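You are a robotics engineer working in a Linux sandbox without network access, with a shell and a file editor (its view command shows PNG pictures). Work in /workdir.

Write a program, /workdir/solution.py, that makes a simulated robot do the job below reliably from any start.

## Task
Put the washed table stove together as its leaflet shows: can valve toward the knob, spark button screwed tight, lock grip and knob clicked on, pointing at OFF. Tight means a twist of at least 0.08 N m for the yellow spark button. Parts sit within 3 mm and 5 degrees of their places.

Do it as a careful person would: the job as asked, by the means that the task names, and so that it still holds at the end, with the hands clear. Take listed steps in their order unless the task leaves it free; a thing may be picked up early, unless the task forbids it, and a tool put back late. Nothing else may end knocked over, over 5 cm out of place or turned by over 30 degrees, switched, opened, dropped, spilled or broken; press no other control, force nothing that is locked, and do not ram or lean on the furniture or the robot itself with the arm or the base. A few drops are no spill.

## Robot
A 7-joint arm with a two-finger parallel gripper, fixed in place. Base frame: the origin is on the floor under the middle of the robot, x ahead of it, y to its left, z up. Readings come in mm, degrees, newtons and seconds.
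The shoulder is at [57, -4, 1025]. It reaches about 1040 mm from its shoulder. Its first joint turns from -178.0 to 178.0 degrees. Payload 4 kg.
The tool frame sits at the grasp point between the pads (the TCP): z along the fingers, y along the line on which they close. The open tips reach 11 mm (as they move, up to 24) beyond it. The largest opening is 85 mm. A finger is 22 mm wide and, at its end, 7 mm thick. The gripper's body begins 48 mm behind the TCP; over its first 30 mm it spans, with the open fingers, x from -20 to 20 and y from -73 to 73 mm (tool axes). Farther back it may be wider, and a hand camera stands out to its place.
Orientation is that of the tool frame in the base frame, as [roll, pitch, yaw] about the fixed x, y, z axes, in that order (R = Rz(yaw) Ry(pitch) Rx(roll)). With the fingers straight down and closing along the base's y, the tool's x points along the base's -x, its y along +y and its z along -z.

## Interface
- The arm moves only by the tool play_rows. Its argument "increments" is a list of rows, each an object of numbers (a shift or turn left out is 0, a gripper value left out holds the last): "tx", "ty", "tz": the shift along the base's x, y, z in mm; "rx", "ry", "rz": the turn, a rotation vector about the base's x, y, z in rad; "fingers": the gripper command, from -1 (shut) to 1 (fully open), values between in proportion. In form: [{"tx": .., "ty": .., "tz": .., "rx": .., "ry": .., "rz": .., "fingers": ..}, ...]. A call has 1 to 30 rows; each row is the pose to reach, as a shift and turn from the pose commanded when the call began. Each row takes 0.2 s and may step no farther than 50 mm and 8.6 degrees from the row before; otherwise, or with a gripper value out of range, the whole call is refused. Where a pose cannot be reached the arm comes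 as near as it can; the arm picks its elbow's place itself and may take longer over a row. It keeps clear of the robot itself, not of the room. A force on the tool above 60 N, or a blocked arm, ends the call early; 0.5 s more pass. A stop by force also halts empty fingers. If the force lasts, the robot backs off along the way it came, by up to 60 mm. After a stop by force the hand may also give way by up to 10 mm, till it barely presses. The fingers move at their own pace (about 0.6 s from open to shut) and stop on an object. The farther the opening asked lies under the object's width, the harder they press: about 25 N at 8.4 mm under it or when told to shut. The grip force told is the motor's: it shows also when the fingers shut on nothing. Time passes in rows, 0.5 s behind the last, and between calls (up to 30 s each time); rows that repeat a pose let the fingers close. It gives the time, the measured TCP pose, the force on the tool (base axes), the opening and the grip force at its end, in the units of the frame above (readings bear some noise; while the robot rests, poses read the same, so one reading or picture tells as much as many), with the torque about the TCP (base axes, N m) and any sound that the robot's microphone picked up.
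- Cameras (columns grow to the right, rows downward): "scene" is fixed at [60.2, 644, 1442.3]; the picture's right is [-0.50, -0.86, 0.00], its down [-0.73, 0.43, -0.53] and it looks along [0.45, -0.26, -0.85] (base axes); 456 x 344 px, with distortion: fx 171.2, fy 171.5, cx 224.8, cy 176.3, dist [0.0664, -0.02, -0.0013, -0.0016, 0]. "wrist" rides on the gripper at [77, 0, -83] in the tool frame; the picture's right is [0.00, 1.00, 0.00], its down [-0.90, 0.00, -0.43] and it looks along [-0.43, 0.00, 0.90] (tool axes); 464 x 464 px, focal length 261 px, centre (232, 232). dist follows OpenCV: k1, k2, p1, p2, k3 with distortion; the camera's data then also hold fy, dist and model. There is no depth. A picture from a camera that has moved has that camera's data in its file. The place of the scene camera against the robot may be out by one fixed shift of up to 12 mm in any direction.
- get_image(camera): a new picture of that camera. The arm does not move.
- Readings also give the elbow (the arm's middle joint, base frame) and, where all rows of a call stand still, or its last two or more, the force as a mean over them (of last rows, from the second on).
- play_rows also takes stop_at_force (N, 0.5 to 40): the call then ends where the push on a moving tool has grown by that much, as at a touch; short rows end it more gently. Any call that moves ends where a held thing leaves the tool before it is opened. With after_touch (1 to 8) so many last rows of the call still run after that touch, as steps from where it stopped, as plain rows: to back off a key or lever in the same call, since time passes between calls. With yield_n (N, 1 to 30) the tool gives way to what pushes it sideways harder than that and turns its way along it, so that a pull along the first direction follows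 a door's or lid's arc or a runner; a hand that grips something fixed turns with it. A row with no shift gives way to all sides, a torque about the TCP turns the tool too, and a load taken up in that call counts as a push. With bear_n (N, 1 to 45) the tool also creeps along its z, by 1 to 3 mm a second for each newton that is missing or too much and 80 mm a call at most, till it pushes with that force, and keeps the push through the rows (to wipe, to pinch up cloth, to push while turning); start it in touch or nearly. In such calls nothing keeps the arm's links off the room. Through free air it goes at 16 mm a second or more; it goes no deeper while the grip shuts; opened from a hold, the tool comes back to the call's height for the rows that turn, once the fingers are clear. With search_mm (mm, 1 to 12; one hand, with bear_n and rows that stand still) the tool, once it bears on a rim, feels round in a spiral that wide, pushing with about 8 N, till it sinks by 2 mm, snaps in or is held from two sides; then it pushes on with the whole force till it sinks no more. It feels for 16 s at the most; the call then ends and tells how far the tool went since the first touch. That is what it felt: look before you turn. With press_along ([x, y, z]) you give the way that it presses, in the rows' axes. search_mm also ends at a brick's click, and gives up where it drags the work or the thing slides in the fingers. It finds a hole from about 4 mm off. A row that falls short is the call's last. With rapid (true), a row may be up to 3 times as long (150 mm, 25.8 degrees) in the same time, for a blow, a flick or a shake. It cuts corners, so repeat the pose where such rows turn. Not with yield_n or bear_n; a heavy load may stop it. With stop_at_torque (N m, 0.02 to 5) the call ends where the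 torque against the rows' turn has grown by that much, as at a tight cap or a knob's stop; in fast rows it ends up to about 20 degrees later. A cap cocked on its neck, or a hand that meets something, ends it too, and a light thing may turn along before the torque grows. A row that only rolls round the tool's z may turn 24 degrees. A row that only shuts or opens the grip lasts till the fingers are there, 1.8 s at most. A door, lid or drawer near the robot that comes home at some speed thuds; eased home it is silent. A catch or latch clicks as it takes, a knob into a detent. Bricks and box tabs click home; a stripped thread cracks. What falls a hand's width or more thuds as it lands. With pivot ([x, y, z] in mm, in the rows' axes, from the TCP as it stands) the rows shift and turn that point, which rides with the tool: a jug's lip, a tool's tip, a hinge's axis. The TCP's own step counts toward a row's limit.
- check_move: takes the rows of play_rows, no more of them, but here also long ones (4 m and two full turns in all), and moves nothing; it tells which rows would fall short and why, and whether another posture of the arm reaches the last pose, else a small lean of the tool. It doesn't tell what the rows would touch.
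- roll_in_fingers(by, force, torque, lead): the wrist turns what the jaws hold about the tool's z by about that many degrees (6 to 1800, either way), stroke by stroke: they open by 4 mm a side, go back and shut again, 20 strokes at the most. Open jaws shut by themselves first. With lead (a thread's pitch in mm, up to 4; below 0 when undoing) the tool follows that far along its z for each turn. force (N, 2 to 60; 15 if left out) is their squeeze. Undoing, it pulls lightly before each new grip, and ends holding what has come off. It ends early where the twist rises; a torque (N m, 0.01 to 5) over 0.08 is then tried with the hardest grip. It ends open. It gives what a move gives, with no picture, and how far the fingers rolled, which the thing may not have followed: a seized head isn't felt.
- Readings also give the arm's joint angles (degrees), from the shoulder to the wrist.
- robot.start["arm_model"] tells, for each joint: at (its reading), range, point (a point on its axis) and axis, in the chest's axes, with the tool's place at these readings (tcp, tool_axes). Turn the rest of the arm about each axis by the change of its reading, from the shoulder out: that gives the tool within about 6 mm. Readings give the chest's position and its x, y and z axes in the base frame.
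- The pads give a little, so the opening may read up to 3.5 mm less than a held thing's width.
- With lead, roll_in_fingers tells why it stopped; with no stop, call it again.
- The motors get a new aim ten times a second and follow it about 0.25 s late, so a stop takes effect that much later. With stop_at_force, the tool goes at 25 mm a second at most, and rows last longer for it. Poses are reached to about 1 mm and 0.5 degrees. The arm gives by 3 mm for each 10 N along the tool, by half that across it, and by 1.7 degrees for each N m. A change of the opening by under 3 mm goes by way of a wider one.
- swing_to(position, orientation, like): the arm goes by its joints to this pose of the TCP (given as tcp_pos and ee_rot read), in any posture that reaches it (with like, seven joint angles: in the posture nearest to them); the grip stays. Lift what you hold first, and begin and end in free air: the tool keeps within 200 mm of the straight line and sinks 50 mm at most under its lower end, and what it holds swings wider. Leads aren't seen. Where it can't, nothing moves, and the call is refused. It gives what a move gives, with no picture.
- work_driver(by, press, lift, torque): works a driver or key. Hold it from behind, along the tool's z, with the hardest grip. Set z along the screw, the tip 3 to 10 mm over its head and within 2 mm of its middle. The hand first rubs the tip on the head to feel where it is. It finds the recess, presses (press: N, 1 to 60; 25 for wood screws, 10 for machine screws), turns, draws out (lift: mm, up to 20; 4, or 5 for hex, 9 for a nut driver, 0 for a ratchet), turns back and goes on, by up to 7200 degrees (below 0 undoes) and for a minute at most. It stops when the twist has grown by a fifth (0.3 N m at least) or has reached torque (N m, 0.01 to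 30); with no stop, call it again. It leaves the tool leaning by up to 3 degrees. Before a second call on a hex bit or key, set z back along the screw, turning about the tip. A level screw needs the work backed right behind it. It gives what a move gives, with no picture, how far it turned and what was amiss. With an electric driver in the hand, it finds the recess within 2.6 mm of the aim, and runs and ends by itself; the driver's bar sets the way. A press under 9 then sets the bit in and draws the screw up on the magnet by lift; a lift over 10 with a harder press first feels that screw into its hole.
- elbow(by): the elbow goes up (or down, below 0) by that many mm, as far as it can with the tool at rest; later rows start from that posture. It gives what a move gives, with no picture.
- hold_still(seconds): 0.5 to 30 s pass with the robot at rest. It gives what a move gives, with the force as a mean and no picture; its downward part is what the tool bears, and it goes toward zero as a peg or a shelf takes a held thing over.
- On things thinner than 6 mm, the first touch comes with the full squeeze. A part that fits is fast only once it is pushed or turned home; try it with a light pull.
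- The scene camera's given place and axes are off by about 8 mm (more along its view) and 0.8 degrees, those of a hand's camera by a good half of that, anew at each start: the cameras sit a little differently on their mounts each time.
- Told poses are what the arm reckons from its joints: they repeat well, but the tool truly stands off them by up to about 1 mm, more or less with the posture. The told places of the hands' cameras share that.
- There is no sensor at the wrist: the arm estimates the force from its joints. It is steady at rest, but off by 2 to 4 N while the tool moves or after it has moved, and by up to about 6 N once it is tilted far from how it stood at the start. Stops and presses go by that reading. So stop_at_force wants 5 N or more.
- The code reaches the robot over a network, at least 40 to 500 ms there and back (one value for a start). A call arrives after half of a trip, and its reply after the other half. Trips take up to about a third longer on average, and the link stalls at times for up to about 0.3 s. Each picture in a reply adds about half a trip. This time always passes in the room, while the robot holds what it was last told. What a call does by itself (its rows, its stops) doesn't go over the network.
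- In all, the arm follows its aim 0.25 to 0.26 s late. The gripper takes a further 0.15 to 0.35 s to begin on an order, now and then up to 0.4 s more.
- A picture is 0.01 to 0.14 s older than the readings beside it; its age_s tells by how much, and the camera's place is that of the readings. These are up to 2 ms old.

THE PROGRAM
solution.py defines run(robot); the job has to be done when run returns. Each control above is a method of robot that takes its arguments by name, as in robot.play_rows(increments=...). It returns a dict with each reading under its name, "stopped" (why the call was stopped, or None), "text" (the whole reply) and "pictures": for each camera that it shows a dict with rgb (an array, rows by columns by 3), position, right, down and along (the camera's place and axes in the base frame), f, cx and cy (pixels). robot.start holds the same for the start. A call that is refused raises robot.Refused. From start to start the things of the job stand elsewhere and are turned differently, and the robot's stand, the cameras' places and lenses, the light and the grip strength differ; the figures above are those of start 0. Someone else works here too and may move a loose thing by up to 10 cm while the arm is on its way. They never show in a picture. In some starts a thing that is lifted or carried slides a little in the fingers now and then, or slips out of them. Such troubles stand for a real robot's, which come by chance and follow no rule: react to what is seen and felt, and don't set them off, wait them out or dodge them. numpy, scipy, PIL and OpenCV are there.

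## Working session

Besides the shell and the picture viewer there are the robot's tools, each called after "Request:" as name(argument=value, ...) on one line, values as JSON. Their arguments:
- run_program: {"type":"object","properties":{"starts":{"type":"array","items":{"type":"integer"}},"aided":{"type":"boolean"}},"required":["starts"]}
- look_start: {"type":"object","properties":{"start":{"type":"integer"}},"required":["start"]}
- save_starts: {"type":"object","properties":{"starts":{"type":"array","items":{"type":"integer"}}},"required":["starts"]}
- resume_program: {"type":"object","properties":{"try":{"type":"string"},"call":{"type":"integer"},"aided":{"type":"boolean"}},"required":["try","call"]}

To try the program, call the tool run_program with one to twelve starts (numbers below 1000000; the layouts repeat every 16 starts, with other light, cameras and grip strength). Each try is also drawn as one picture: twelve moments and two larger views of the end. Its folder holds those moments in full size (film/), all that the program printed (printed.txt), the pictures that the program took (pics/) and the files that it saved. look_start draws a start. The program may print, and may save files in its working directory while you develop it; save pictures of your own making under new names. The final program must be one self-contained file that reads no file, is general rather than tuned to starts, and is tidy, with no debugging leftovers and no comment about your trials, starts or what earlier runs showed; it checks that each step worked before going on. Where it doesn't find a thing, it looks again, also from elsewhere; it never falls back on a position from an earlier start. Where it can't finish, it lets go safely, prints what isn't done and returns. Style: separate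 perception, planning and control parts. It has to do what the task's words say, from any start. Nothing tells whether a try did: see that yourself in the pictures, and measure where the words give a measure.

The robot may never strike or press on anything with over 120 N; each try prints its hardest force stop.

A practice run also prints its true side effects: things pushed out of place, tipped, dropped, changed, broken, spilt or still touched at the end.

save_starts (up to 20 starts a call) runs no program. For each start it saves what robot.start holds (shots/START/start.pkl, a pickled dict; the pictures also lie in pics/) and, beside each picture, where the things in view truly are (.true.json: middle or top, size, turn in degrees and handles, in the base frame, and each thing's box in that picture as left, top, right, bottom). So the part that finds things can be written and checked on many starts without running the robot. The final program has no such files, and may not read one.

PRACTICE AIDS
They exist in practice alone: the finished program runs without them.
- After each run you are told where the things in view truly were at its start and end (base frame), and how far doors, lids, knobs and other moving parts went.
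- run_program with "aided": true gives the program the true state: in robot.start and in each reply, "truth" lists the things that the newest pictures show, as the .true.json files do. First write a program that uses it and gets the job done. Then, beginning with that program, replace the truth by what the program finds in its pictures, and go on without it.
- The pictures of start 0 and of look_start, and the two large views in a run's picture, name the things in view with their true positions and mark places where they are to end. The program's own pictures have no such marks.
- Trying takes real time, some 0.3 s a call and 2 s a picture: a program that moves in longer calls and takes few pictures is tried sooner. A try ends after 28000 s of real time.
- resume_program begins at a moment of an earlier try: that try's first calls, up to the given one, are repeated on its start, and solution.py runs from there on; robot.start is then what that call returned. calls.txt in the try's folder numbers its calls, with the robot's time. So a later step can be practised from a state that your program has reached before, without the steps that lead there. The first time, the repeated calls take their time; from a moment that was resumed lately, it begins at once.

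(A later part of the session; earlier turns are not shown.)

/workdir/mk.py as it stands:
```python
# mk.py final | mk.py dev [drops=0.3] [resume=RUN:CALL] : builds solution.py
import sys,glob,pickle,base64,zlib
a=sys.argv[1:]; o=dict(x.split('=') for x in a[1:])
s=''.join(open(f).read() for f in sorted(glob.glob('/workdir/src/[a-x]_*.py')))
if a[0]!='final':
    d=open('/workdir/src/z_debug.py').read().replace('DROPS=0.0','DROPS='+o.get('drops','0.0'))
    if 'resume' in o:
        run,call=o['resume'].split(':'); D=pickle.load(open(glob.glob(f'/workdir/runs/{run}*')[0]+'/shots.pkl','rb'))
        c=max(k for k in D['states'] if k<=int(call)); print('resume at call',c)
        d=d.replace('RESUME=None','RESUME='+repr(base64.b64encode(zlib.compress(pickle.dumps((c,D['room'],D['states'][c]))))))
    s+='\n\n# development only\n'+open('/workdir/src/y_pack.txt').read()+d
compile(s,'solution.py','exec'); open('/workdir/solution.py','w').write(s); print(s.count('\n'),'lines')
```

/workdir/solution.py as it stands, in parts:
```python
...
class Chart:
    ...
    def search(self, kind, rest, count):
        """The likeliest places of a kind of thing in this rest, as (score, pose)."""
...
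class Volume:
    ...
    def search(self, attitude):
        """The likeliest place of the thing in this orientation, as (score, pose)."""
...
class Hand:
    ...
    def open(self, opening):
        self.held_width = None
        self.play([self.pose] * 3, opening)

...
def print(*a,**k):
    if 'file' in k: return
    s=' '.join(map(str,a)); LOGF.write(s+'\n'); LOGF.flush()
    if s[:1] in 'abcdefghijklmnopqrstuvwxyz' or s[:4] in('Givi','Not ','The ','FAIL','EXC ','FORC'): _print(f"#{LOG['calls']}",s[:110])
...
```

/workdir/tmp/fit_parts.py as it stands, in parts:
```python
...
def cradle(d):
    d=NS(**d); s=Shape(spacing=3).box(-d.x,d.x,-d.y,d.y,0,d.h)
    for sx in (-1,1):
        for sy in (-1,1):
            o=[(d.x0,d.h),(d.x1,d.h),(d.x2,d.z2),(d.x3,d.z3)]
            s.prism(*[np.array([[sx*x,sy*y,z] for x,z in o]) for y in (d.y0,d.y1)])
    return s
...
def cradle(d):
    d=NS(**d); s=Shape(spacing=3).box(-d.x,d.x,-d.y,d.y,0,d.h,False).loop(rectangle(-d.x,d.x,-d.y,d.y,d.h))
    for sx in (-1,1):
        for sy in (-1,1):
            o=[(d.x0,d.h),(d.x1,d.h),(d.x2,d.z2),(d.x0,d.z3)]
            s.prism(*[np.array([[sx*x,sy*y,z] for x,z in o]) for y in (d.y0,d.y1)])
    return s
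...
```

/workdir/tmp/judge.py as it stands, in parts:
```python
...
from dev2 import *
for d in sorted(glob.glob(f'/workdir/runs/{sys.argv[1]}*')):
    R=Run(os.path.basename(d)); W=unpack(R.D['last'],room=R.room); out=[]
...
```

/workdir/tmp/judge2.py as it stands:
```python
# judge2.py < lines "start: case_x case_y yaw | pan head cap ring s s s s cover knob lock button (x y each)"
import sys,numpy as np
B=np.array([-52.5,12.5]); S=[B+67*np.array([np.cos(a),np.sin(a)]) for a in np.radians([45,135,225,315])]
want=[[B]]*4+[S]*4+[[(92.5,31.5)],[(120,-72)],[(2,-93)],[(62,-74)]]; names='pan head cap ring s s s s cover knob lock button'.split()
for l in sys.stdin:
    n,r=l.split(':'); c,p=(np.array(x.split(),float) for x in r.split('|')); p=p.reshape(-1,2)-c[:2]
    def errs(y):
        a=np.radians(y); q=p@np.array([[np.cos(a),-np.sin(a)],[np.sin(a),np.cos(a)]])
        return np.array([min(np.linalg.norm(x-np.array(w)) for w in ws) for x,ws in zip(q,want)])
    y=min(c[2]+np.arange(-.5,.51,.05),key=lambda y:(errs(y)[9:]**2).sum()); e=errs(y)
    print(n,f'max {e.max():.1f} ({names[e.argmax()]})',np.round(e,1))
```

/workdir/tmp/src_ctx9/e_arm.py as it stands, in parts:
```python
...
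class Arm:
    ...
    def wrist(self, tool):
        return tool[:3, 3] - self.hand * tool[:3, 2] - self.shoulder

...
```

View /workdir/tmp/v.png

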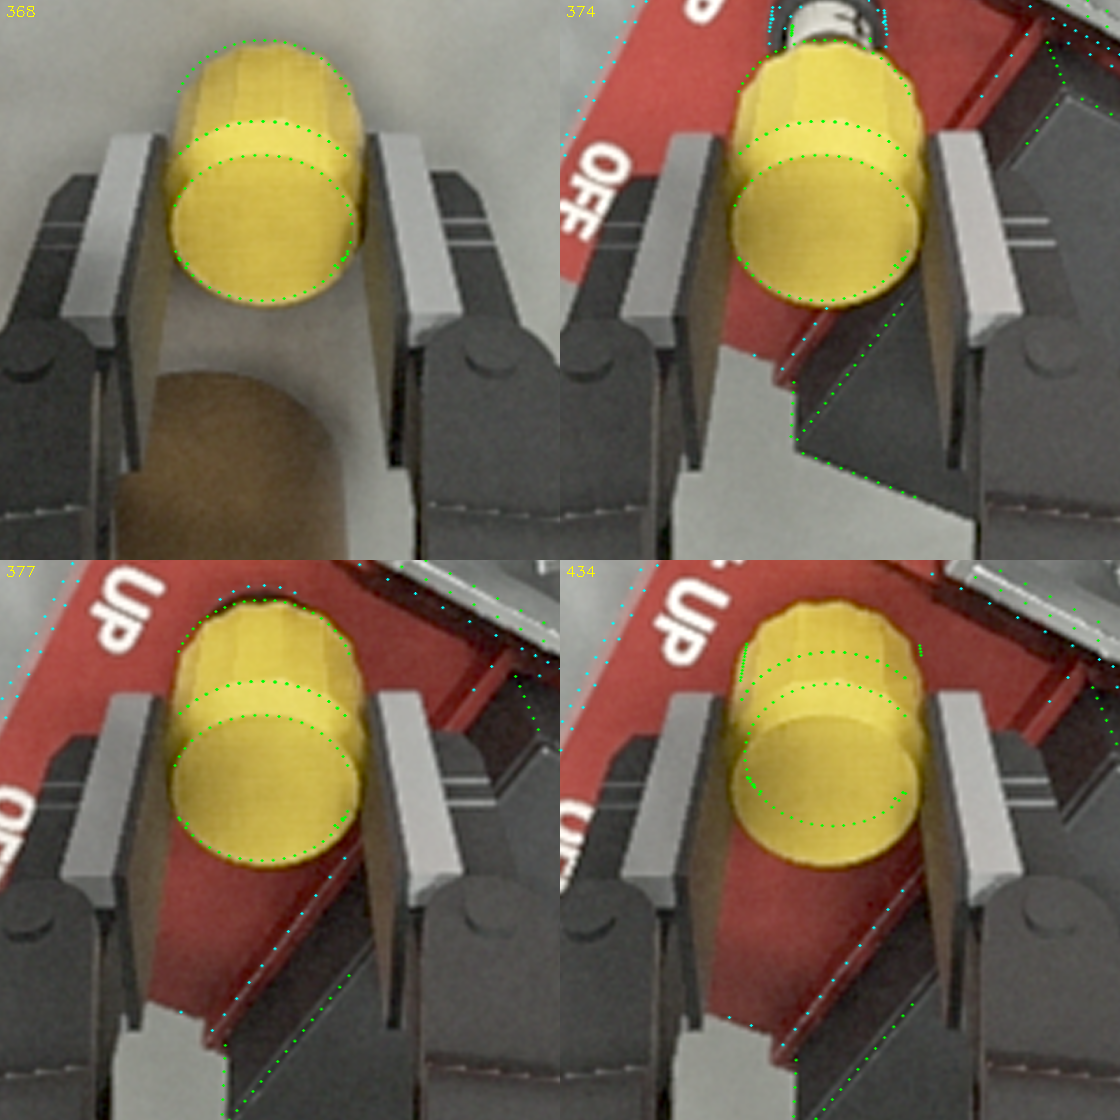

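```bash
cd /workdir && python mk.py final && python - <<'E'
import ast,re
s=open('/workdir/solution.py').read(); t=ast.parse(s)
print('longest line',max(map(len,s.split('\n'))))
print([l.strip() for l in s.split('\n') if re.search(r'print\(|open\(|truth|pickle|#',l) and 'hand.open' not in l and '====' not in l])
names={n.id for n in ast.walk(t) if isinstance(n,ast.Name) and isinstance(n.ctx,ast.Load)}|{n.attr for n in ast.walk(t) if isinstance(n,ast.Attribute)}
print('unused defs',[n.name for n in ast.walk(t) if isinstance(n,(ast.FunctionDef,ast.ClassDef)) and n.name not in names and not n.name.startswith('__')])
print('unused globals',[x.id for n in t.body if isinstance(n,ast.Assign) for x in ast.walk(n) if isinstance(x,ast.Name) and isinstance(x.ctx,ast.Store) and x.id not in names])
E
cp solution.py tmp/final_A.py
```

```text
2184 lines
longest line 120
['# Geometry. A pose is a 4 x 4 matrix; lengths are in mm and angles in degrees.', '# Models of the hand, the stove and its parts. Each part stands on z = 0 of its own frame.', '# Perception', 'def imprint(self):', 'self.imprint = Trace(view, view.camera, thing.kind.shape, thing.pose, [], 3.5).imprint()', '# Planning', '# Control', 'def open(self, opening):', '# ---- moving about', '# ---- looking', '# ---- handling', '# ---- the job', 'print(f"{kind.name}: {trouble}")', 'print(f"Giving up: {reason}.")', 'print("Not fitted: " + ", ".join(kind.name for kind in job.due()) if job.due() else "The stove is put together.")']
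unused defs ['run']
unused globals []
```

Request:
run_program(starts=[82,83,84,85,86,87,88,89,90,91])

```text
start 82: the program ran to its end; ended at 819 s after 435 calls; force stops 0; side effects: none; picture: runs/023_start82/film.png
truly, at the start (base frame, mm): red stove case middle [341.0, 558.0, 777.0], turned -48.0 degrees; steel drip pan middle [166.0, 752.0, 749.0], turned -49.0 degrees; grey burner head middle [-78.0, 651.0, 757.0], turned 98.0 degrees; brass burner cap middle [196.0, 465.0, 748.0], turned -31.0 degrees; black wind ring middle [30.0, 566.0, 753.0], turned -176.0 degrees; pot support middle [218.0, 360.0, 764.0], turned -126.0 degrees; pot support middle [154.0, 532.0, 764.0], turned 165.0 degrees; pot support middle [288.0, 364.0, 764.0], turned -160.0 degrees; pot support middle [325.0, 254.0, 764.0], turned 53.0 degrees; grey can cradle middle [509.0, 413.0, 754.0], turned -53.0 degrees; orange gas can middle [430.0, 282.0, 805.0], turned -103.0 degrees; black can cover middle [704.0, 389.0, 762.0], turned -77.0 degrees; green battery middle [484.0, 119.0, 765.0], turned 98.0 degrees; gas knob middle [392.0, 185.0, 749.0], turned 52.0 degrees; blue lock grip middle [506.0, 155.0, 752.0], turned -152.0 degrees; yellow spark button middle [422.0, 127.0, 753.0], turned 123.0 degrees
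truly, at the end (base frame, mm): red stove case middle [341.0, 558.0, 777.0], turned -48.0 degrees; steel drip pan middle [316.0, 606.0, 807.0], turned 42.0 degrees; grey burner head middle [315.0, 606.0, 815.0], turned 101.0 degrees; brass burner cap middle [315.0, 606.0, 834.0], turned -156.0 degrees; black wind ring middle [315.0, 606.0, 815.0], turned -10.0 degrees; pot support middle [383.0, 603.0, 826.0], turned -3.0 degrees; pot support middle [319.0, 673.0, 826.0], turned 87.0 degrees; pot support middle [249.0, 608.0, 826.0], turned 178.0 degrees; pot support middle [312.0, 538.0, 826.0], turned -93.0 degrees; black can cover middle [426.0, 511.0, 816.0], turned -48.0 degrees; gas knob middle [367.0, 421.0, 808.0], turned -49.0 degrees; blue lock grip middle [272.0, 495.0, 811.0], turned 118.0 degrees; yellow spark button middle [327.0, 463.0, 812.0], turned 125.0 degrees; stove leaflet middle [540.0, 726.0, 873.0], turned -52.0 degrees
burner cap: it is not where it was
The stove is put together.

start 83: the program ran to its end; ended at 818 s after 450 calls; force stops 0; side effects: none; picture: runs/023_start83/film.png
truly, at the start (base frame, mm): red stove case middle [450.0, 584.0, 777.0], turned -44.0 degrees; steel drip pan middle [316.0, 839.0, 749.0], turned 130.0 degrees; grey burner head middle [45.0, 672.0, 757.0], turned 50.0 degrees; brass burner cap middle [245.0, 522.0, 748.0], turned -15.0 degrees; black wind ring middle [220.0, 681.0, 753.0], turned -65.0 degrees; pot support middle [212.0, 462.0, 764.0], turned -61.0 degrees; pot support middle [128.0, 557.0, 764.0], turned -78.0 degrees; pot support middle [382.0, 385.0, 764.0], turned 150.0 degrees; pot support middle [469.0, 336.0, 764.0], turned -134.0 degrees; grey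 can cradle middle [642.0, 423.0, 754.0], turned -44.0 degrees; orange gas can middle [550.0, 319.0, 805.0], turned 80.0 degrees; black can cover middle [764.0, 359.0, 762.0], turned -60.0 degrees; green battery middle [416.0, 250.0, 765.0], turned 20.0 degrees; gas knob middle [474.0, 266.0, 749.0], turned -130.0 degrees; blue lock grip middle [638.0, 230.0, 752.0], turned -90.0 degrees; yellow spark button middle [494.0, 191.0, 753.0], turned -61.0 degrees
truly, at the end (base frame, mm): red stove case middle [450.0, 584.0, 777.0], turned -44.0 degrees; steel drip pan middle [420.0, 630.0, 807.0], turned 136.0 degrees; grey burner head middle [421.0, 630.0, 815.0], turned -36.0 degrees; brass burner cap middle [422.0, 630.0, 834.0], turned -133.0 degrees; black wind ring middle [420.0, 630.0, 815.0], turned -78.0 degrees; pot support middle [488.0, 632.0, 826.0], turned 1.0 degrees; pot support middle [354.0, 629.0, 826.0], turned -180.0 degrees; pot support middle [419.0, 698.0, 826.0], turned 91.0 degrees; pot support middle [421.0, 564.0, 826.0], turned -90.0 degrees; black can cover middle [537.0, 542.0, 816.0], turned -44.0 degrees; gas knob middle [485.0, 449.0, 808.0], turned -44.0 degrees; blue lock grip middle [386.0, 516.0, 811.0], turned 180.0 degrees; yellow spark button middle [442.0, 488.0, 812.0], turned -59.0 degrees; stove leaflet middle [681.0, 730.0, 873.0], turned -53.0 degrees; stained membrane filter middle [739.0, 187.0, 816.0], turned -45.0 degrees
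burner head: it is not where it was
The stove is put together.

start 84: the program ran to its end; ended at 988 s after 464 calls; force stops 0; side effects: none; picture: runs/023_start84/film.png
truly, at the start (base frame, mm): red stove case middle [504.0, 512.0, 777.0], turned -48.0 degrees; steel drip pan middle [320.0, 712.0, 749.0], turned -46.0 degrees; grey burner head middle [150.0, 617.0, 762.0], turned 123.0 degrees; brass burner cap middle [189.0, 498.0, 748.0], turned -114.0 degrees; black wind ring middle [240.0, 578.0, 753.0], turned -45.0 degrees; pot support middle [341.0, 458.0, 764.0], turned 168.0 degrees; pot support middle [408.0, 340.0, 764.0], turned -155.0 degrees; pot support middle [290.0, 410.0, 764.0], turned -15.0 degrees; pot support middle [702.0, 115.0, 764.0], turned -34.0 degrees; grey can cradle middle [661.0, 361.0, 754.0], turned -52.0 degrees; orange gas can middle [499.0, 253.0, 805.0], turned 31.0 degrees; black can cover middle [778.0, 299.0, 762.0], turned -48.0 degrees; green battery middle [660.0, 224.0, 765.0], turned 51.0 degrees; gas knob middle [614.0, 118.0, 749.0], turned -115.0 degrees; blue lock grip middle [748.0, 148.0, 752.0], turned -120.0 degrees; yellow spark button middle [574.0, 184.0, 753.0], turned 134.0 degrees
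truly, at the end (base frame, mm): red stove case middle [504.0, 512.0, 777.0], turned -48.0 degrees; steel drip pan middle [478.0, 560.0, 807.0], turned 42.0 degrees; grey burner head middle [478.0, 559.0, 815.0], turned 17.0 degrees; brass burner cap middle [478.0, 560.0, 834.0], turned 95.0 degrees; black wind ring middle [478.0, 560.0, 815.0], turned 57.0 degrees; pot support middle [545.0, 556.0, 826.0], turned -3.0 degrees; pot support middle [411.0, 564.0, 826.0], turned 177.0 degrees; pot support middle [482.0, 627.0, 826.0], turned 87.0 degrees; pot support middle [474.0, 492.0, 826.0], turned -93.0 degrees; black can cover middle [589.0, 466.0, 816.0], turned -48.0 degrees; gas knob middle [531.0, 375.0, 808.0], turned -48.0 degrees; blue lock grip middle [436.0, 448.0, 811.0], turned 150.0 degrees; yellow spark button middle [491.0, 416.0, 812.0], turned 136.0 degrees; stove leaflet middle [672.0, 730.0, 873.0], turned -47.0 degrees
wind ring: it is not where it was
gas can: it is not where it was
The stove is put together.

start 85: the program ran to its end; ended at 1033 s after 533 calls; force stops 0; side effects: none; picture: runs/023_start85/film.png
truly, at the start (base frame, mm): red stove case middle [500.0, 500.0, 777.0], turned -45.0 degrees; steel drip pan middle [324.0, 724.0, 749.0], turned -42.0 degrees; grey burner head middle [132.0, 665.0, 757.0], turned 50.0 degrees; brass burner cap middle [306.0, 429.0, 748.0], turned 56.0 degrees; black wind ring middle [214.0, 542.0, 753.0], turned -45.0 degrees; pot support middle [387.0, 399.0, 764.0], turned 140.0 degrees; pot support middle [279.0, 603.0, 764.0], turned 144.0 degrees; pot support middle [368.0, 356.0, 764.0], turned -54.0 degrees; pot support middle [725.0, 156.0, 764.0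], turned -150.0 degrees; grey can cradle middle [691.0, 320.0, 754.0], turned -35.0 degrees; orange gas can middle [599.0, 238.0, 805.0], turned 42.0 degrees; black can cover middle [890.0, 374.0, 762.0], turned -86.0 degrees; green battery middle [485.0, 299.0, 765.0], turned -76.0 degrees; gas knob middle [588.0, 151.0, 749.0], turned -51.0 degrees; blue lock grip middle [649.0, 186.0, 752.0], turned -24.0 degrees; yellow spark button middle [640.0, 120.0, 753.0], turned -51.0 degrees
truly, at the end (base frame, mm): red stove case middle [500.0, 500.0, 777.0], turned -45.0 degrees; steel drip pan middle [472.0, 545.0, 807.0], turned -45.0 degrees; grey burner head middle [471.0, 546.0, 815.0], turned 107.0 degrees; brass burner cap middle [472.0, 546.0, 834.0], turned 100.0 degrees; black wind ring middle [471.0, 545.0, 815.0], turned 59.0 degrees; pot support middle [538.0, 545.0, 826.0], turned 0.0 degrees; pot support middle [473.0, 613.0, 826.0], turned 90.0 degrees; pot support middle [472.0, 478.0, 826.0], turned -91.0 degrees; pot support middle [404.0, 546.0, 826.0], turned 179.0 degrees; black can cover middle [588.0, 457.0, 816.0], turned -45.0 degrees; gas knob middle [533.0, 364.0, 808.0], turned -45.0 degrees; blue lock grip middle [435.0, 433.0, 811.0], turned -114.0 degrees; yellow spark button middle [491.0, 404.0, 812.0], turned -50.0 degrees; stove leaflet middle [679.0, 714.0, 873.0], turned -42.0 degrees; stained membrane filter middle [810.0, 117.0, 816.0], turned -45.0 degrees
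pot support: it slipped out of the fingers
The stove is put together.

start 86: the program ran to its end; ended at 1318 s after 692 calls; force stops 0; side effects: none; picture: runs/023_start86/film.png
truly, at the start (base frame, mm): red stove case middle [281.0, 534.0, 777.0], turned -44.0 degrees; steel drip pan middle [72.0, 750.0, 749.0], turned 31.0 degrees; grey burner head middle [-83.0, 598.0, 757.0], turned 168.0 degrees; brass burner cap middle [178.0, 373.0, 748.0], turned -171.0 degrees; black wind ring middle [74.0, 429.0, 753.0], turned -141.0 degrees; pot support middle [139.0, 320.0, 764.0], turned -48.0 degrees; pot support middle [231.0, 244.0, 764.0], turned 137.0 degrees; pot support middle [509.0, 172.0, 764.0], turned -175.0 degrees; pot support middle [415.0, 137.0, 764.0], turned -76.0 degrees; grey can cradle middle [491.0, 373.0, 754.0], turned -44.0 degrees; orange gas can middle [376.0, 246.0, 805.0], turned -45.0 degrees; black can cover middle [607.0, 264.0, 762.0], turned -43.0 degrees; green battery middle [268.0, 255.0, 765.0], turned -146.0 degrees; gas knob middle [315.0, 189.0, 749.0], turned -177.0 degrees; blue lock grip middle [459.0, 270.0, 752.0], turned 162.0 degrees; yellow spark button middle [421.0, 54.0, 753.0], turned 77.0 degrees
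truly, at the end (base frame, mm): red stove case middle [281.0, 534.0, 777.0], turned -44.0 degrees; steel drip pan middle [251.0, 580.0, 807.0], turned -44.0 degrees; grey burner head middle [252.0, 580.0, 815.0], turned 169.0 degrees; brass burner cap middle [252.0, 579.0, 834.0], turned -171.0 degrees; black wind ring middle [252.0, 581.0, 815.0], turned -110.0 degrees; pot support middle [318.0, 581.0, 826.0], turned 1.0 degrees; pot support middle [184.0, 579.0, 826.0], turned -178.0 degrees; pot support middle [253.0, 514.0, 826.0], turned -89.0 degrees; pot support middle [250.0, 648.0, 826.0], turned 90.0 degrees; black can cover middle [369.0, 494.0, 816.0], turned -44.0 degrees; gas knob middle [317.0, 399.0, 808.0], turned -44.0 degrees; blue lock grip middle [217.0, 465.0, 811.0], turned 72.0 degrees; yellow spark button middle [274.0, 438.0, 812.0], turned 83.0 degrees; stove leaflet middle [568.0, 601.0, 873.0], turned -51.0 degrees
pot support: it slipped out of the fingers
gas can: it is not where it was
gas knob: it slipped out of the fingers
The stove is put together.

start 87: the program ran to its end; ended at 779 s after 443 calls; force stops 0; side effects: none; picture: runs/023_start87/film.png
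truly, at the start (base frame, mm): red stove case middle [365.0, 571.0, 777.0], turned -48.0 degrees; steel drip pan middle [185.0, 804.0, 749.0], turned -51.0 degrees; grey burner head middle [37.0, 720.0, 762.0], turned -116.0 degrees; brass burner cap middle [140.0, 547.0, 748.0], turned 55.0 degrees; black wind ring middle [60.0, 601.0, 753.0], turned -50.0 degrees; pot support middle [91.0, 493.0, 764.0], turned 151.0 degrees; pot support middle [221.0, 459.0, 764.0], turned -59.0 degrees; pot support middle [358.0, 272.0, 764.0], turned -146.0 degrees; pot support middle [202.0, 379.0, 764.0], turned 137.0 degrees; grey can cradle middle [540.0, 393.0, 754.0], turned -42.0 degrees; orange gas can middle [421.0, 338.0, 805.0], turned -129.0 degrees; black can cover middle [709.0, 331.0, 762.0], turned 13.0 degrees; green battery middle [566.0, 302.0, 765.0], turned -180.0 degrees; gas knob middle [344.0, 359.0, 749.0], turned 47.0 degrees; blue lock grip middle [553.0, 205.0, 752.0], turned -61.0 degrees; yellow spark button middle [496.0, 290.0, 753.0], turned 35.0 degrees
truly, at the end (base frame, mm): red stove case middle [365.0, 571.0, 777.0], turned -48.0 degrees; steel drip pan middle [340.0, 619.0, 807.0], turned -138.0 degrees; grey burner head middle [339.0, 618.0, 815.0], turned -115.0 degrees; brass burner cap middle [339.0, 618.0, 834.0], turned 56.0 degrees; black wind ring middle [339.0, 619.0, 815.0], turned 115.0 degrees; pot support middle [343.0, 686.0, 826.0], turned 87.0 degrees; pot support middle [407.0, 615.0, 826.0], turned -3.0 degrees; pot support middle [336.0, 552.0, 826.0], turned -93.0 degrees; pot support middle [272.0, 623.0, 826.0], turned 177.0 degrees; black can cover middle [451.0, 524.0, 816.0], turned -48.0 degrees; gas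 knob middle [392.0, 433.0, 808.0], turned -48.0 degrees; blue lock grip middle [297.0, 507.0, 811.0], turned -151.0 degrees; yellow spark button middle [352.0, 475.0, 812.0], turned 37.0 degrees; stove leaflet middle [616.0, 684.0, 873.0], turned -45.0 degrees
The stove is put together.

start 88: the program ran to its end; ended at 1137 s after 527 calls; force stops 0; side effects: none; picture: runs/023_start88/film.png
truly, at the start (base frame, mm): red stove case middle [323.0, 489.0, 777.0], turned -43.0 degrees; steel drip pan middle [133.0, 693.0, 749.0], turned -40.0 degrees; grey burner head middle [174.0, 384.0, 757.0], turned -44.0 degrees; brass burner cap middle [116.0, 431.0, 748.0], turned -45.0 degrees; black wind ring middle [36.0, 483.0, 753.0], turned 40.0 degrees; pot support middle [107.0, 360.0, 764.0], turned -56.0 degrees; pot support middle [221.0, 351.0, 764.0], turned -131.0 degrees; pot support middle [348.0, 231.0, 764.0], turned -127.0 degrees; pot support middle [455.0, 33.0, 764.0], turned 135.0 degrees; grey can cradle middle [484.0, 320.0, 754.0], turned -63.0 degrees; orange gas can middle [402.0, 180.0, 805.0], turned -141.0 degrees; black can cover middle [676.0, 276.0, 762.0], turned 62.0 degrees; green battery middle [523.0, 213.0, 765.0], turned -125.0 degrees; gas knob middle [272.0, 244.0, 749.0], turned 173.0 degrees; blue lock grip middle [595.0, 172.0, 752.0], turned 155.0 degrees; yellow spark button middle [422.0, 98.0, 753.0], turned 32.0 degrees
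truly, at the end (base frame, mm): red stove case middle [323.0, 489.0, 777.0], turned -43.0 degrees; steel drip pan middle [293.0, 534.0, 807.0], turned -43.0 degrees; grey burner head middle [294.0, 534.0, 815.0], turned -45.0 degrees; brass burner cap middle [294.0, 535.0, 834.0], turned -46.0 degrees; black wind ring middle [293.0, 534.0, 815.0], turned -153.0 degrees; pot support middle [227.0, 532.0, 826.0], turned -179.0 degrees; pot support middle [360.0, 536.0, 826.0], turned 2.0 degrees; pot support middle [295.0, 468.0, 826.0], turned -88.0 degrees; pot support middle [292.0, 602.0, 826.0], turned 92.0 degrees; black can cover middle [412.0, 449.0, 816.0], turned 137.0 degrees; gas knob middle [360.0, 354.0, 808.0], turned -44.0 degrees; blue lock grip middle [260.0, 420.0, 811.0], turned 65.0 degrees; yellow spark button middle [317.0, 392.0, 812.0], turned 32.0 degrees; stove leaflet middle [547.0, 614.0, 873.0], turned -39.0 degrees
pot support: it slipped out of the fingers
The stove is put together.

start 89: the program ran to its end; ended at 723 s after 406 calls; force stops 0; side effects: none; picture: runs/023_start89/film.png
truly, at the start (base frame, mm): red stove case middle [333.0, 548.0, 777.0], turned -40.0 degrees; steel drip pan middle [173.0, 771.0, 749.0], turned -51.0 degrees; grey burner head middle [-57.0, 607.0, 757.0], turned 119.0 degrees; brass burner cap middle [128.0, 476.0, 748.0], turned -103.0 degrees; black wind ring middle [59.0, 547.0, 753.0], turned -43.0 degrees; pot support middle [317.0, 329.0, 764.0], turned -9.0 degrees; pot support middle [174.0, 405.0, 764.0], turned 90.0 degrees; pot support middle [265.0, 263.0, 764.0], turned 120.0 degrees; pot support middle [478.0, 214.0, 764.0], turned -32.0 degrees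; grey can cradle middle [516.0, 414.0, 754.0], turned -36.0 degrees; orange gas can middle [417.0, 276.0, 805.0], turned -60.0 degrees; black can cover middle [598.0, 322.0, 762.0], turned -45.0 degrees; green battery middle [457.0, 84.0, 765.0], turned 36.0 degrees; gas knob middle [372.0, 201.0, 749.0], turned -78.0 degrees; blue lock grip middle [709.0, 324.0, 752.0], turned -86.0 degrees; yellow spark button middle [483.0, 125.0, 753.0], turned -17.0 degrees
truly, at the end (base frame, mm): red stove case middle [334.0, 548.0, 777.0], turned -40.0 degrees; steel drip pan middle [301.0, 592.0, 807.0], turned -130.0 degrees; grey burner head middle [301.0, 591.0, 815.0], turned 116.0 degrees; brass burner cap middle [301.0, 592.0, 834.0], turned -107.0 degrees; black wind ring middle [301.0, 592.0, 815.0], turned 124.0 degrees; pot support middle [368.0, 598.0, 826.0], turned 5.0 degrees; pot support middle [234.0, 586.0, 826.0], turned -175.0 degrees; pot support middle [306.0, 526.0, 826.0], turned -86.0 degrees; pot support middle [296.0, 659.0, 826.0], turned 95.0 degrees; black can cover middle [424.0, 513.0, 816.0], turned -40.0 degrees; gas knob middle [379.0, 415.0, 808.0], turned -41.0 degrees; blue lock grip middle [275.0, 475.0, 811.0], turned -71.0 degrees; yellow spark button middle [333.0, 451.0, 812.0], turned -16.0 degrees; stove leaflet middle [527.0, 764.0, 873.0], turned -40.0 degrees
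The stove is put together.

start 90: the program ran to its end; ended at 898 s after 474 calls; force stops 0; side effects: none; picture: runs/023_start90/film.png
truly, at the start (base frame, mm): red stove case middle [409.0, 402.0, 777.0], turned -45.0 degrees; steel drip pan middle [173.0, 638.0, 749.0], turned 39.0 degrees; grey burner head middle [43.0, 533.0, 762.0], turned -20.0 degrees; brass burner cap middle [192.0, 368.0, 748.0], turned -46.0 degrees; black wind ring middle [132.0, 448.0, 753.0], turned -47.0 degrees; pot support middle [118.0, 358.0, 764.0], turned -44.0 degrees; pot support middle [323.0, 229.0, 764.0], turned -124.0 degrees; pot support middle [360.0, 118.0, 764.0], turned -173.0 degrees; pot support middle [227.0, 291.0, 764.0], turned -90.0 degrees; grey can cradle middle [642.0, 297.0, 754.0], turned -51.0 degrees; orange gas can middle [469.0, 111.0, 805.0], turned -61.0 degrees; black can cover middle [713.0, 160.0, 762.0], turned 48.0 degrees; green battery middle [280.0, 182.0, 765.0], turned -37.0 degrees; gas knob middle [418.0, 178.0, 749.0], turned 59.0 degrees; blue lock grip middle [571.0, 140.0, 752.0], turned -4.0 degrees; yellow spark button middle [461.0, 10.0, 753.0], turned 34.0 degrees
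truly, at the end (base frame, mm): red stove case middle [409.0, 402.0, 777.0], turned -45.0 degrees; steel drip pan middle [382.0, 448.0, 807.0], turned -46.0 degrees; grey burner head middle [381.0, 449.0, 815.0], turned -21.0 degrees; brass burner cap middle [381.0, 448.0, 834.0], turned -47.0 degrees; black wind ring middle [383.0, 449.0, 815.0], turned -46.0 degrees; pot support middle [384.0, 515.0, 826.0], turned 90.0 degrees; pot support middle [449.0, 447.0, 826.0], turned -1.0 degrees; pot support middle [382.0, 381.0, 826.0], turned -90.0 degrees; pot support middle [315.0, 448.0, 826.0], turned 179.0 degrees; black can cover middle [496.0, 358.0, 816.0], turned 135.0 degrees; gas knob middle [442.0, 266.0, 808.0], turned -45.0 degrees; blue lock grip middle [344.0, 335.0, 811.0], turned -93.0 degrees; yellow spark button middle [400.0, 306.0, 812.0], turned 37.0 degrees; stove leaflet middle [556.0, 646.0, 873.0], turned -39.0 degrees; stained membrane filter middle [704.0, 11.0, 816.0], turned -45.0 degrees
pot support: it slipped out of the fingers
pot support: it is not where it was
can cradle: it slipped out of the fingers
The stove is put together.

start 91: the program ran to its end; ended at 848 s after 436 calls; force stops 0; side effects: none; picture: runs/023_start91/film.png
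truly, at the start (base frame, mm): red stove case middle [427.0, 560.0, 777.0], turned -48.0 degrees; steel drip pan middle [270.0, 799.0, 749.0], turned -142.0 degrees; grey burner head middle [30.0, 651.0, 757.0], turned -160.0 degrees; brass burner cap middle [206.0, 506.0, 748.0], turned -19.0 degrees; black wind ring middle [152.0, 621.0, 753.0], turned -151.0 degrees; pot support middle [368.0, 340.0, 764.0], turned 37.0 degrees; pot support middle [315.0, 454.0, 764.0], turned -48.0 degrees; pot support middle [270.0, 414.0, 764.0], turned 117.0 degrees; pot support middle [328.0, 371.0, 764.0], turned -132.0 degrees; grey can cradle middle [638.0, 395.0, 754.0], turned -44.0 degrees; orange gas can middle [528.0, 330.0, 805.0], turned -65.0 degrees; black can cover middle [768.0, 339.0, 762.0], turned 125.0 degrees; green battery middle [638.0, 560.0, 765.0], turned 54.0 degrees; gas knob middle [412.0, 261.0, 749.0], turned 102.0 degrees; blue lock grip middle [574.0, 210.0, 752.0], turned -136.0 degrees; yellow spark button middle [657.0, 214.0, 753.0], turned 125.0 degrees
truly, at the end (base frame, mm): red stove case middle [427.0, 560.0, 777.0], turned -48.0 degrees; steel drip pan middle [401.0, 608.0, 807.0], turned 131.0 degrees; grey burner head middle [402.0, 608.0, 815.0], turned 122.0 degrees; brass burner cap middle [402.0, 608.0, 834.0], turned -110.0 degrees; black wind ring middle [402.0, 607.0, 815.0], turned 88.0 degrees; pot support middle [397.0, 540.0, 826.0], turned -93.0 degrees; pot support middle [406.0, 675.0, 826.0], turned 87.0 degrees; pot support middle [335.0, 613.0, 826.0], turned 177.0 degrees; pot support middle [468.0, 603.0, 826.0], turned -4.0 degrees; black can cover middle [513.0, 512.0, 816.0], turned 132.0 degrees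; gas knob middle [453.0, 423.0, 808.0], turned -48.0 degrees; blue lock grip middle [359.0, 497.0, 811.0], turned 135.0 degrees; yellow spark button middle [413.0, 464.0, 812.0], turned 126.0 degrees; stove leaflet middle [674.0, 730.0, 873.0], turned -43.0 degrees; stained membrane filter middle [739.0, 187.0, 816.0], turned -45.0 degrees
burner head: it is not where it was
The stove is put together.
```

```bash
cd /workdir
python tmp/judge2.py <<'E'
82: 341 558 -48 | 316 606 315 606 315 606 315 606 383 603 319 673 249 608 312 538 426 511 367 421 272 495 327 463
83: 450 584 -44 | 420 630 421 630 422 630 420 630 488 632 354 629 419 698 421 564 537 542 485 449 386 516 442 488
84: 504 512 -48 | 478 560 478 559 478 560 478 560 545 556 411 564 482 627 474 492 589 466 531 375 436 448 491 416
85: 500 500 -45 | 472 545 471 546 472 546 471 545 538 545 473 613 472 478 404 546 588 457 533 364 435 433 491 404
86: 281 534 -44 | 251 580 252 580 252 579 252 581 318 581 184 579 253 514 250 648 369 494 317 399 217 465 274 438
87: 365 571 -48 | 340 619 339 618 339 618 339 619 343 686 407 615 336 552 272 623 451 524 392 433 297 507 352 475
88: 323 489 -43 | 293 534 294 534 294 535 293 534 227 532 360 536 295 468 292 602 412 449 360 354 260 420 317 392
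89: 334 548 -40 | 301 592 301 591 301 592 301 592 368 598 234 586 306 526 296 659 424 513 379 415 275 475 333 451
90: 409 402 -45 | 382 448 381 449 381 448 383 449 384 515 449 447 382 381 315 448 496 358 442 266 344 335 400 306
91: 427 560 -48 | 401 608 402 608 402 608 402 607 397 540 406 675 335 613 468 603 513 512 453 423 359 497 413 464
E
ls runs/023_start86 runs/023_start86/film; cat runs/023_start86/printed.txt; grep -n -i "snap\|pop\|thud\|crack\|twist\|roll" runs/023_start86/calls.txt | cut -c1-200 | head -20; head -5 runs/023_start86/calls.txt | cut -c1-250
```

```text
82 max 1.6 (s) [0.6 0.7 0.7 0.7 1.6 0.8 1.6 0.9 1.3 0.6 0.7 0.5]
83 max 2.2 (s) [1.3 0.4 0.7 1.3 1.7 0.3 2.2 1.6 1.1 0.5 0.4 0.4]
84 max 1.5 (cover) [0.7 0.3 0.7 0.7 0.1 1.4 1.  0.8 1.5 0.3 0.4 0.5]
85 max 1.5 (ring) [1.1 1.  0.1 1.5 1.2 0.6 1.2 1.1 0.9 0.1 0.3 0.1]
86 max 1.8 (cover) [1.1 0.5 0.5 1.5 1.1 1.1 1.5 1.8 1.8 0.2 1.1 0.3]
87 max 1.3 (s) [1.1 0.3 0.3 0.7 0.9 1.  0.7 1.3 0.8 0.7 0.4 0.5]
88 max 0.9 (cap) [0.6 0.5 0.9 0.6 0.6 0.5 0.8 0.8 0.9 0.5 0.5 0.6]
89 max 2.0 (s) [1.2 1.2 1.2 1.2 1.4 1.3 2.  1.  1.3 0.5 0.9 0.6]
90 max 2.6 (s) [1.  0.9 0.1 2.2 2.6 1.2 1.4 1.1 0.5 0.1 0.3 0.1]
91 max 1.7 (s) [0.6 0.8 0.8 0.8 0.8 0.9 1.7 0.7 1.  0.5 0.4 0.5]
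runs/023_start86:
calls.txt
film
film.png
pics
printed.txt
solution.py

runs/023_start86/film:
00_0s.png
01_42s.png
02_94s.png
03_132s.png
04_203s.png
05_288s.png
06_397s.png
07_555s.png
08_802s.png
09_942s.png
10_1156s.png
11_1318s.png
pot support: it slipped out of the fingers
gas can: it is not where it was
gas knob: it slipped out of the fingers
The stove is put together.
404:404 679.4 s roll_in_fingers
407:407 721.3 s roll_in_fingers
410:410 735.7 s roll_in_fingers
1 0.1 s get_image
2 8.0 s swing_to
3 8.0 s get_image
4 18.1 s play_rows
5 18.1 s get_image
```

```bash
cd /workdir && cat > tmp/ends.py <<'E'
# ends.py run : per start, the last picture, the can in its bay, and the battery in its tube (chosen by colour at the place)
import sys,glob,os,json,cv2,numpy as np
rows=[]
for d in sorted(glob.glob(f'/workdir/runs/{sys.argv[1]}*')):
    fs=sorted((f for f in glob.glob(d+'/pics/*wrist.png')),key=lambda f:int(os.path.basename(f).split('_')[0]))
    calls=[l.split() for l in open(d+'/calls.txt')]
    pics=[int(c[0]) for c in calls if c[-1]=='get_image'][1:]; fs=fs[1:]
    roll=next(int(c[0]) for c in calls if c[-1]=='roll_in_fingers')
    n=sum(p<roll for p in pics)
    def orange(f):
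        h=cv2.cvtColor(cv2.imread(f),cv2.COLOR_BGR2HSV); return ((h[...,0]>7)&(h[...,0]<18)&(h[...,1]>150)&(h[...,2]>110)).mean()
    k=max(i for i in range(n) if orange(fs[i])>0.035)
    b=n-3
    def tile(f,label):
        im=cv2.resize(cv2.imread(f),(250,250),interpolation=cv2.INTER_AREA); cv2.putText(im,label,(4,15),0,0.5,(0,255,255),1); return im
    rows.append(np.hstack([tile(fs[k],d[-2:]+' can'),tile(fs[b],'battery'),tile(fs[-2],'end')]))
cv2.imwrite('/workdir/tmp/v.png',np.vstack([np.hstack(rows[i:i+2]) for i in range(0,len(rows)-1,2)]))
E
python tmp/ends.py 023 && echo ok
```

```text
ok
```

View /workdir/tmp/v.png

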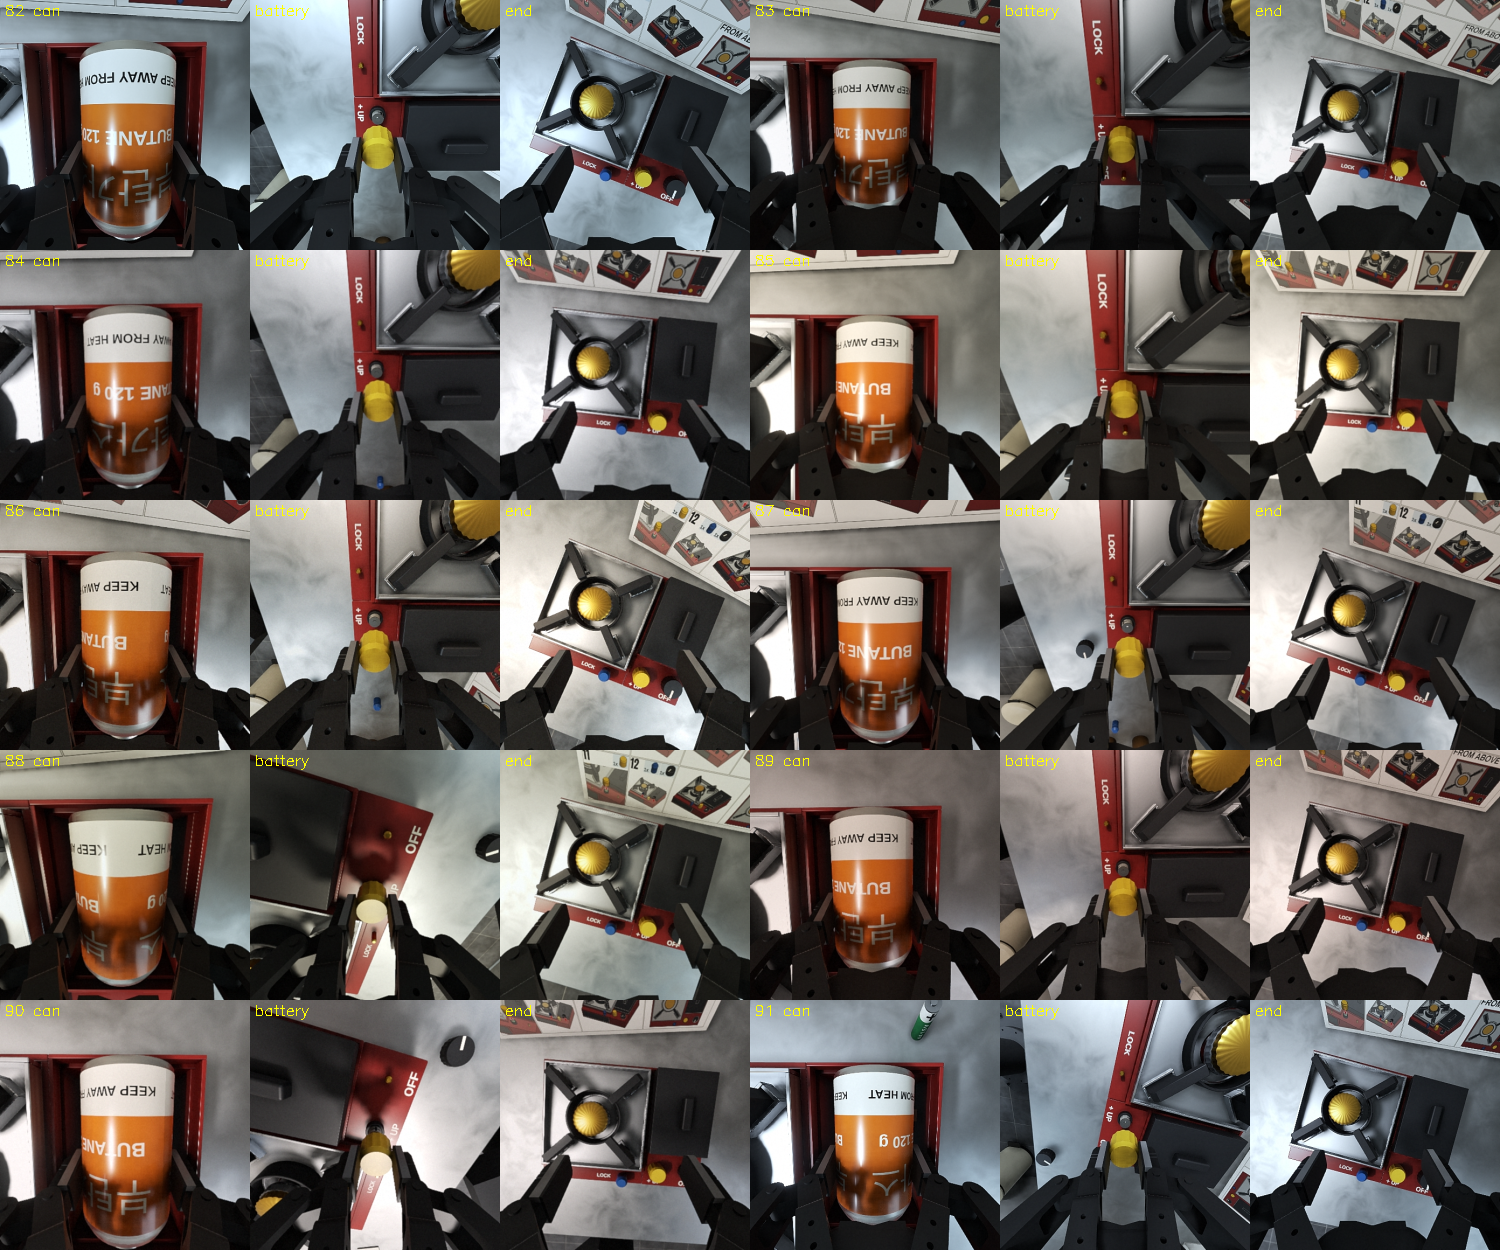

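```bash
cd /workdir && cat tmp/rep.py; grep -l "crack" runs/*/log.txt; grep -c "'pop'" runs/02*/log.txt | grep -v ":0"; cat src/y_pack.txt; cat /tmp/smoke.py | head -30
```

```text
D,H,F,Z,B,C,E_,G,A=['/workdir/src/'+x for x in ('d_find.py','h_job.py','f_plan.py','z_debug.py','b_shape.py','c_see.py','e_arm.py','g_hand.py','a_geo.py')]
def rep(f,a,b):
    s=open(f).read(); assert s.count(a)==1,(f,a,s.count(a)); open(f,'w').write(s.replace(a,b))
import pickle, io, zlib, base64, time, traceback, resource
KEY={'pan':PAN,'burner head':HEAD,'burner cap':CAP,'wind ring':RING,'pot support':SUPPORT,'cradle':CRADLE,'gas can':CAN,'can cover':COVER,'battery':BATTERY,'spark':BUTTON,'lock grip':LOCK,'gas knob':KNOB,'stove case':CASE,'drying':STAND}
KINDS={k.name:k for k in KEY.values()}
def twist_of(p): return np.r_[p[:3,3],rotation_vector(p)]
def pack(obj,**outer):
    names={id(v):k for k,v in globals().items() if isinstance(v,Kind) or k in('Thing','World','Load','Job','Hand','Arm','Planner','Seat','Grip','Plan','Shape')}
    names={i:k for i,k in names.items() if k[0].isupper()}; names.update({id(v):k for k,v in outer.items() if v is not None})
    class P(pickle.Pickler):
        def persistent_id(s,o): return names.get(id(o))
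    f=io.BytesIO(); P(f).dump(obj); return zlib.compress(f.getvalue())
def unpack(b,**outer):
    class U(pickle.Unpickler):
        def persistent_load(s,k): return outer[k] if k in outer else globals().get(k)
    return U(io.BytesIO(zlib.decompress(b))).load()
import os,pickle,sys
os.chdir('/tmp'); g={'__name__':'solution'}
exec(open('/workdir/solution.py').read(),g)
st=pickle.load(open('/workdir/shots/3/start.pkl','rb'))
class R:
    start=st
    class Refused(Exception): pass
    def get_image(s,camera): return {'pictures':st['pictures']}
    def swing_to(s,**a): return dict(st,stopped=None)
    def play_rows(s,**a): return dict(st,stopped=None)
g['run'](R())
print(open('log.txt').read()[-1500:])
```

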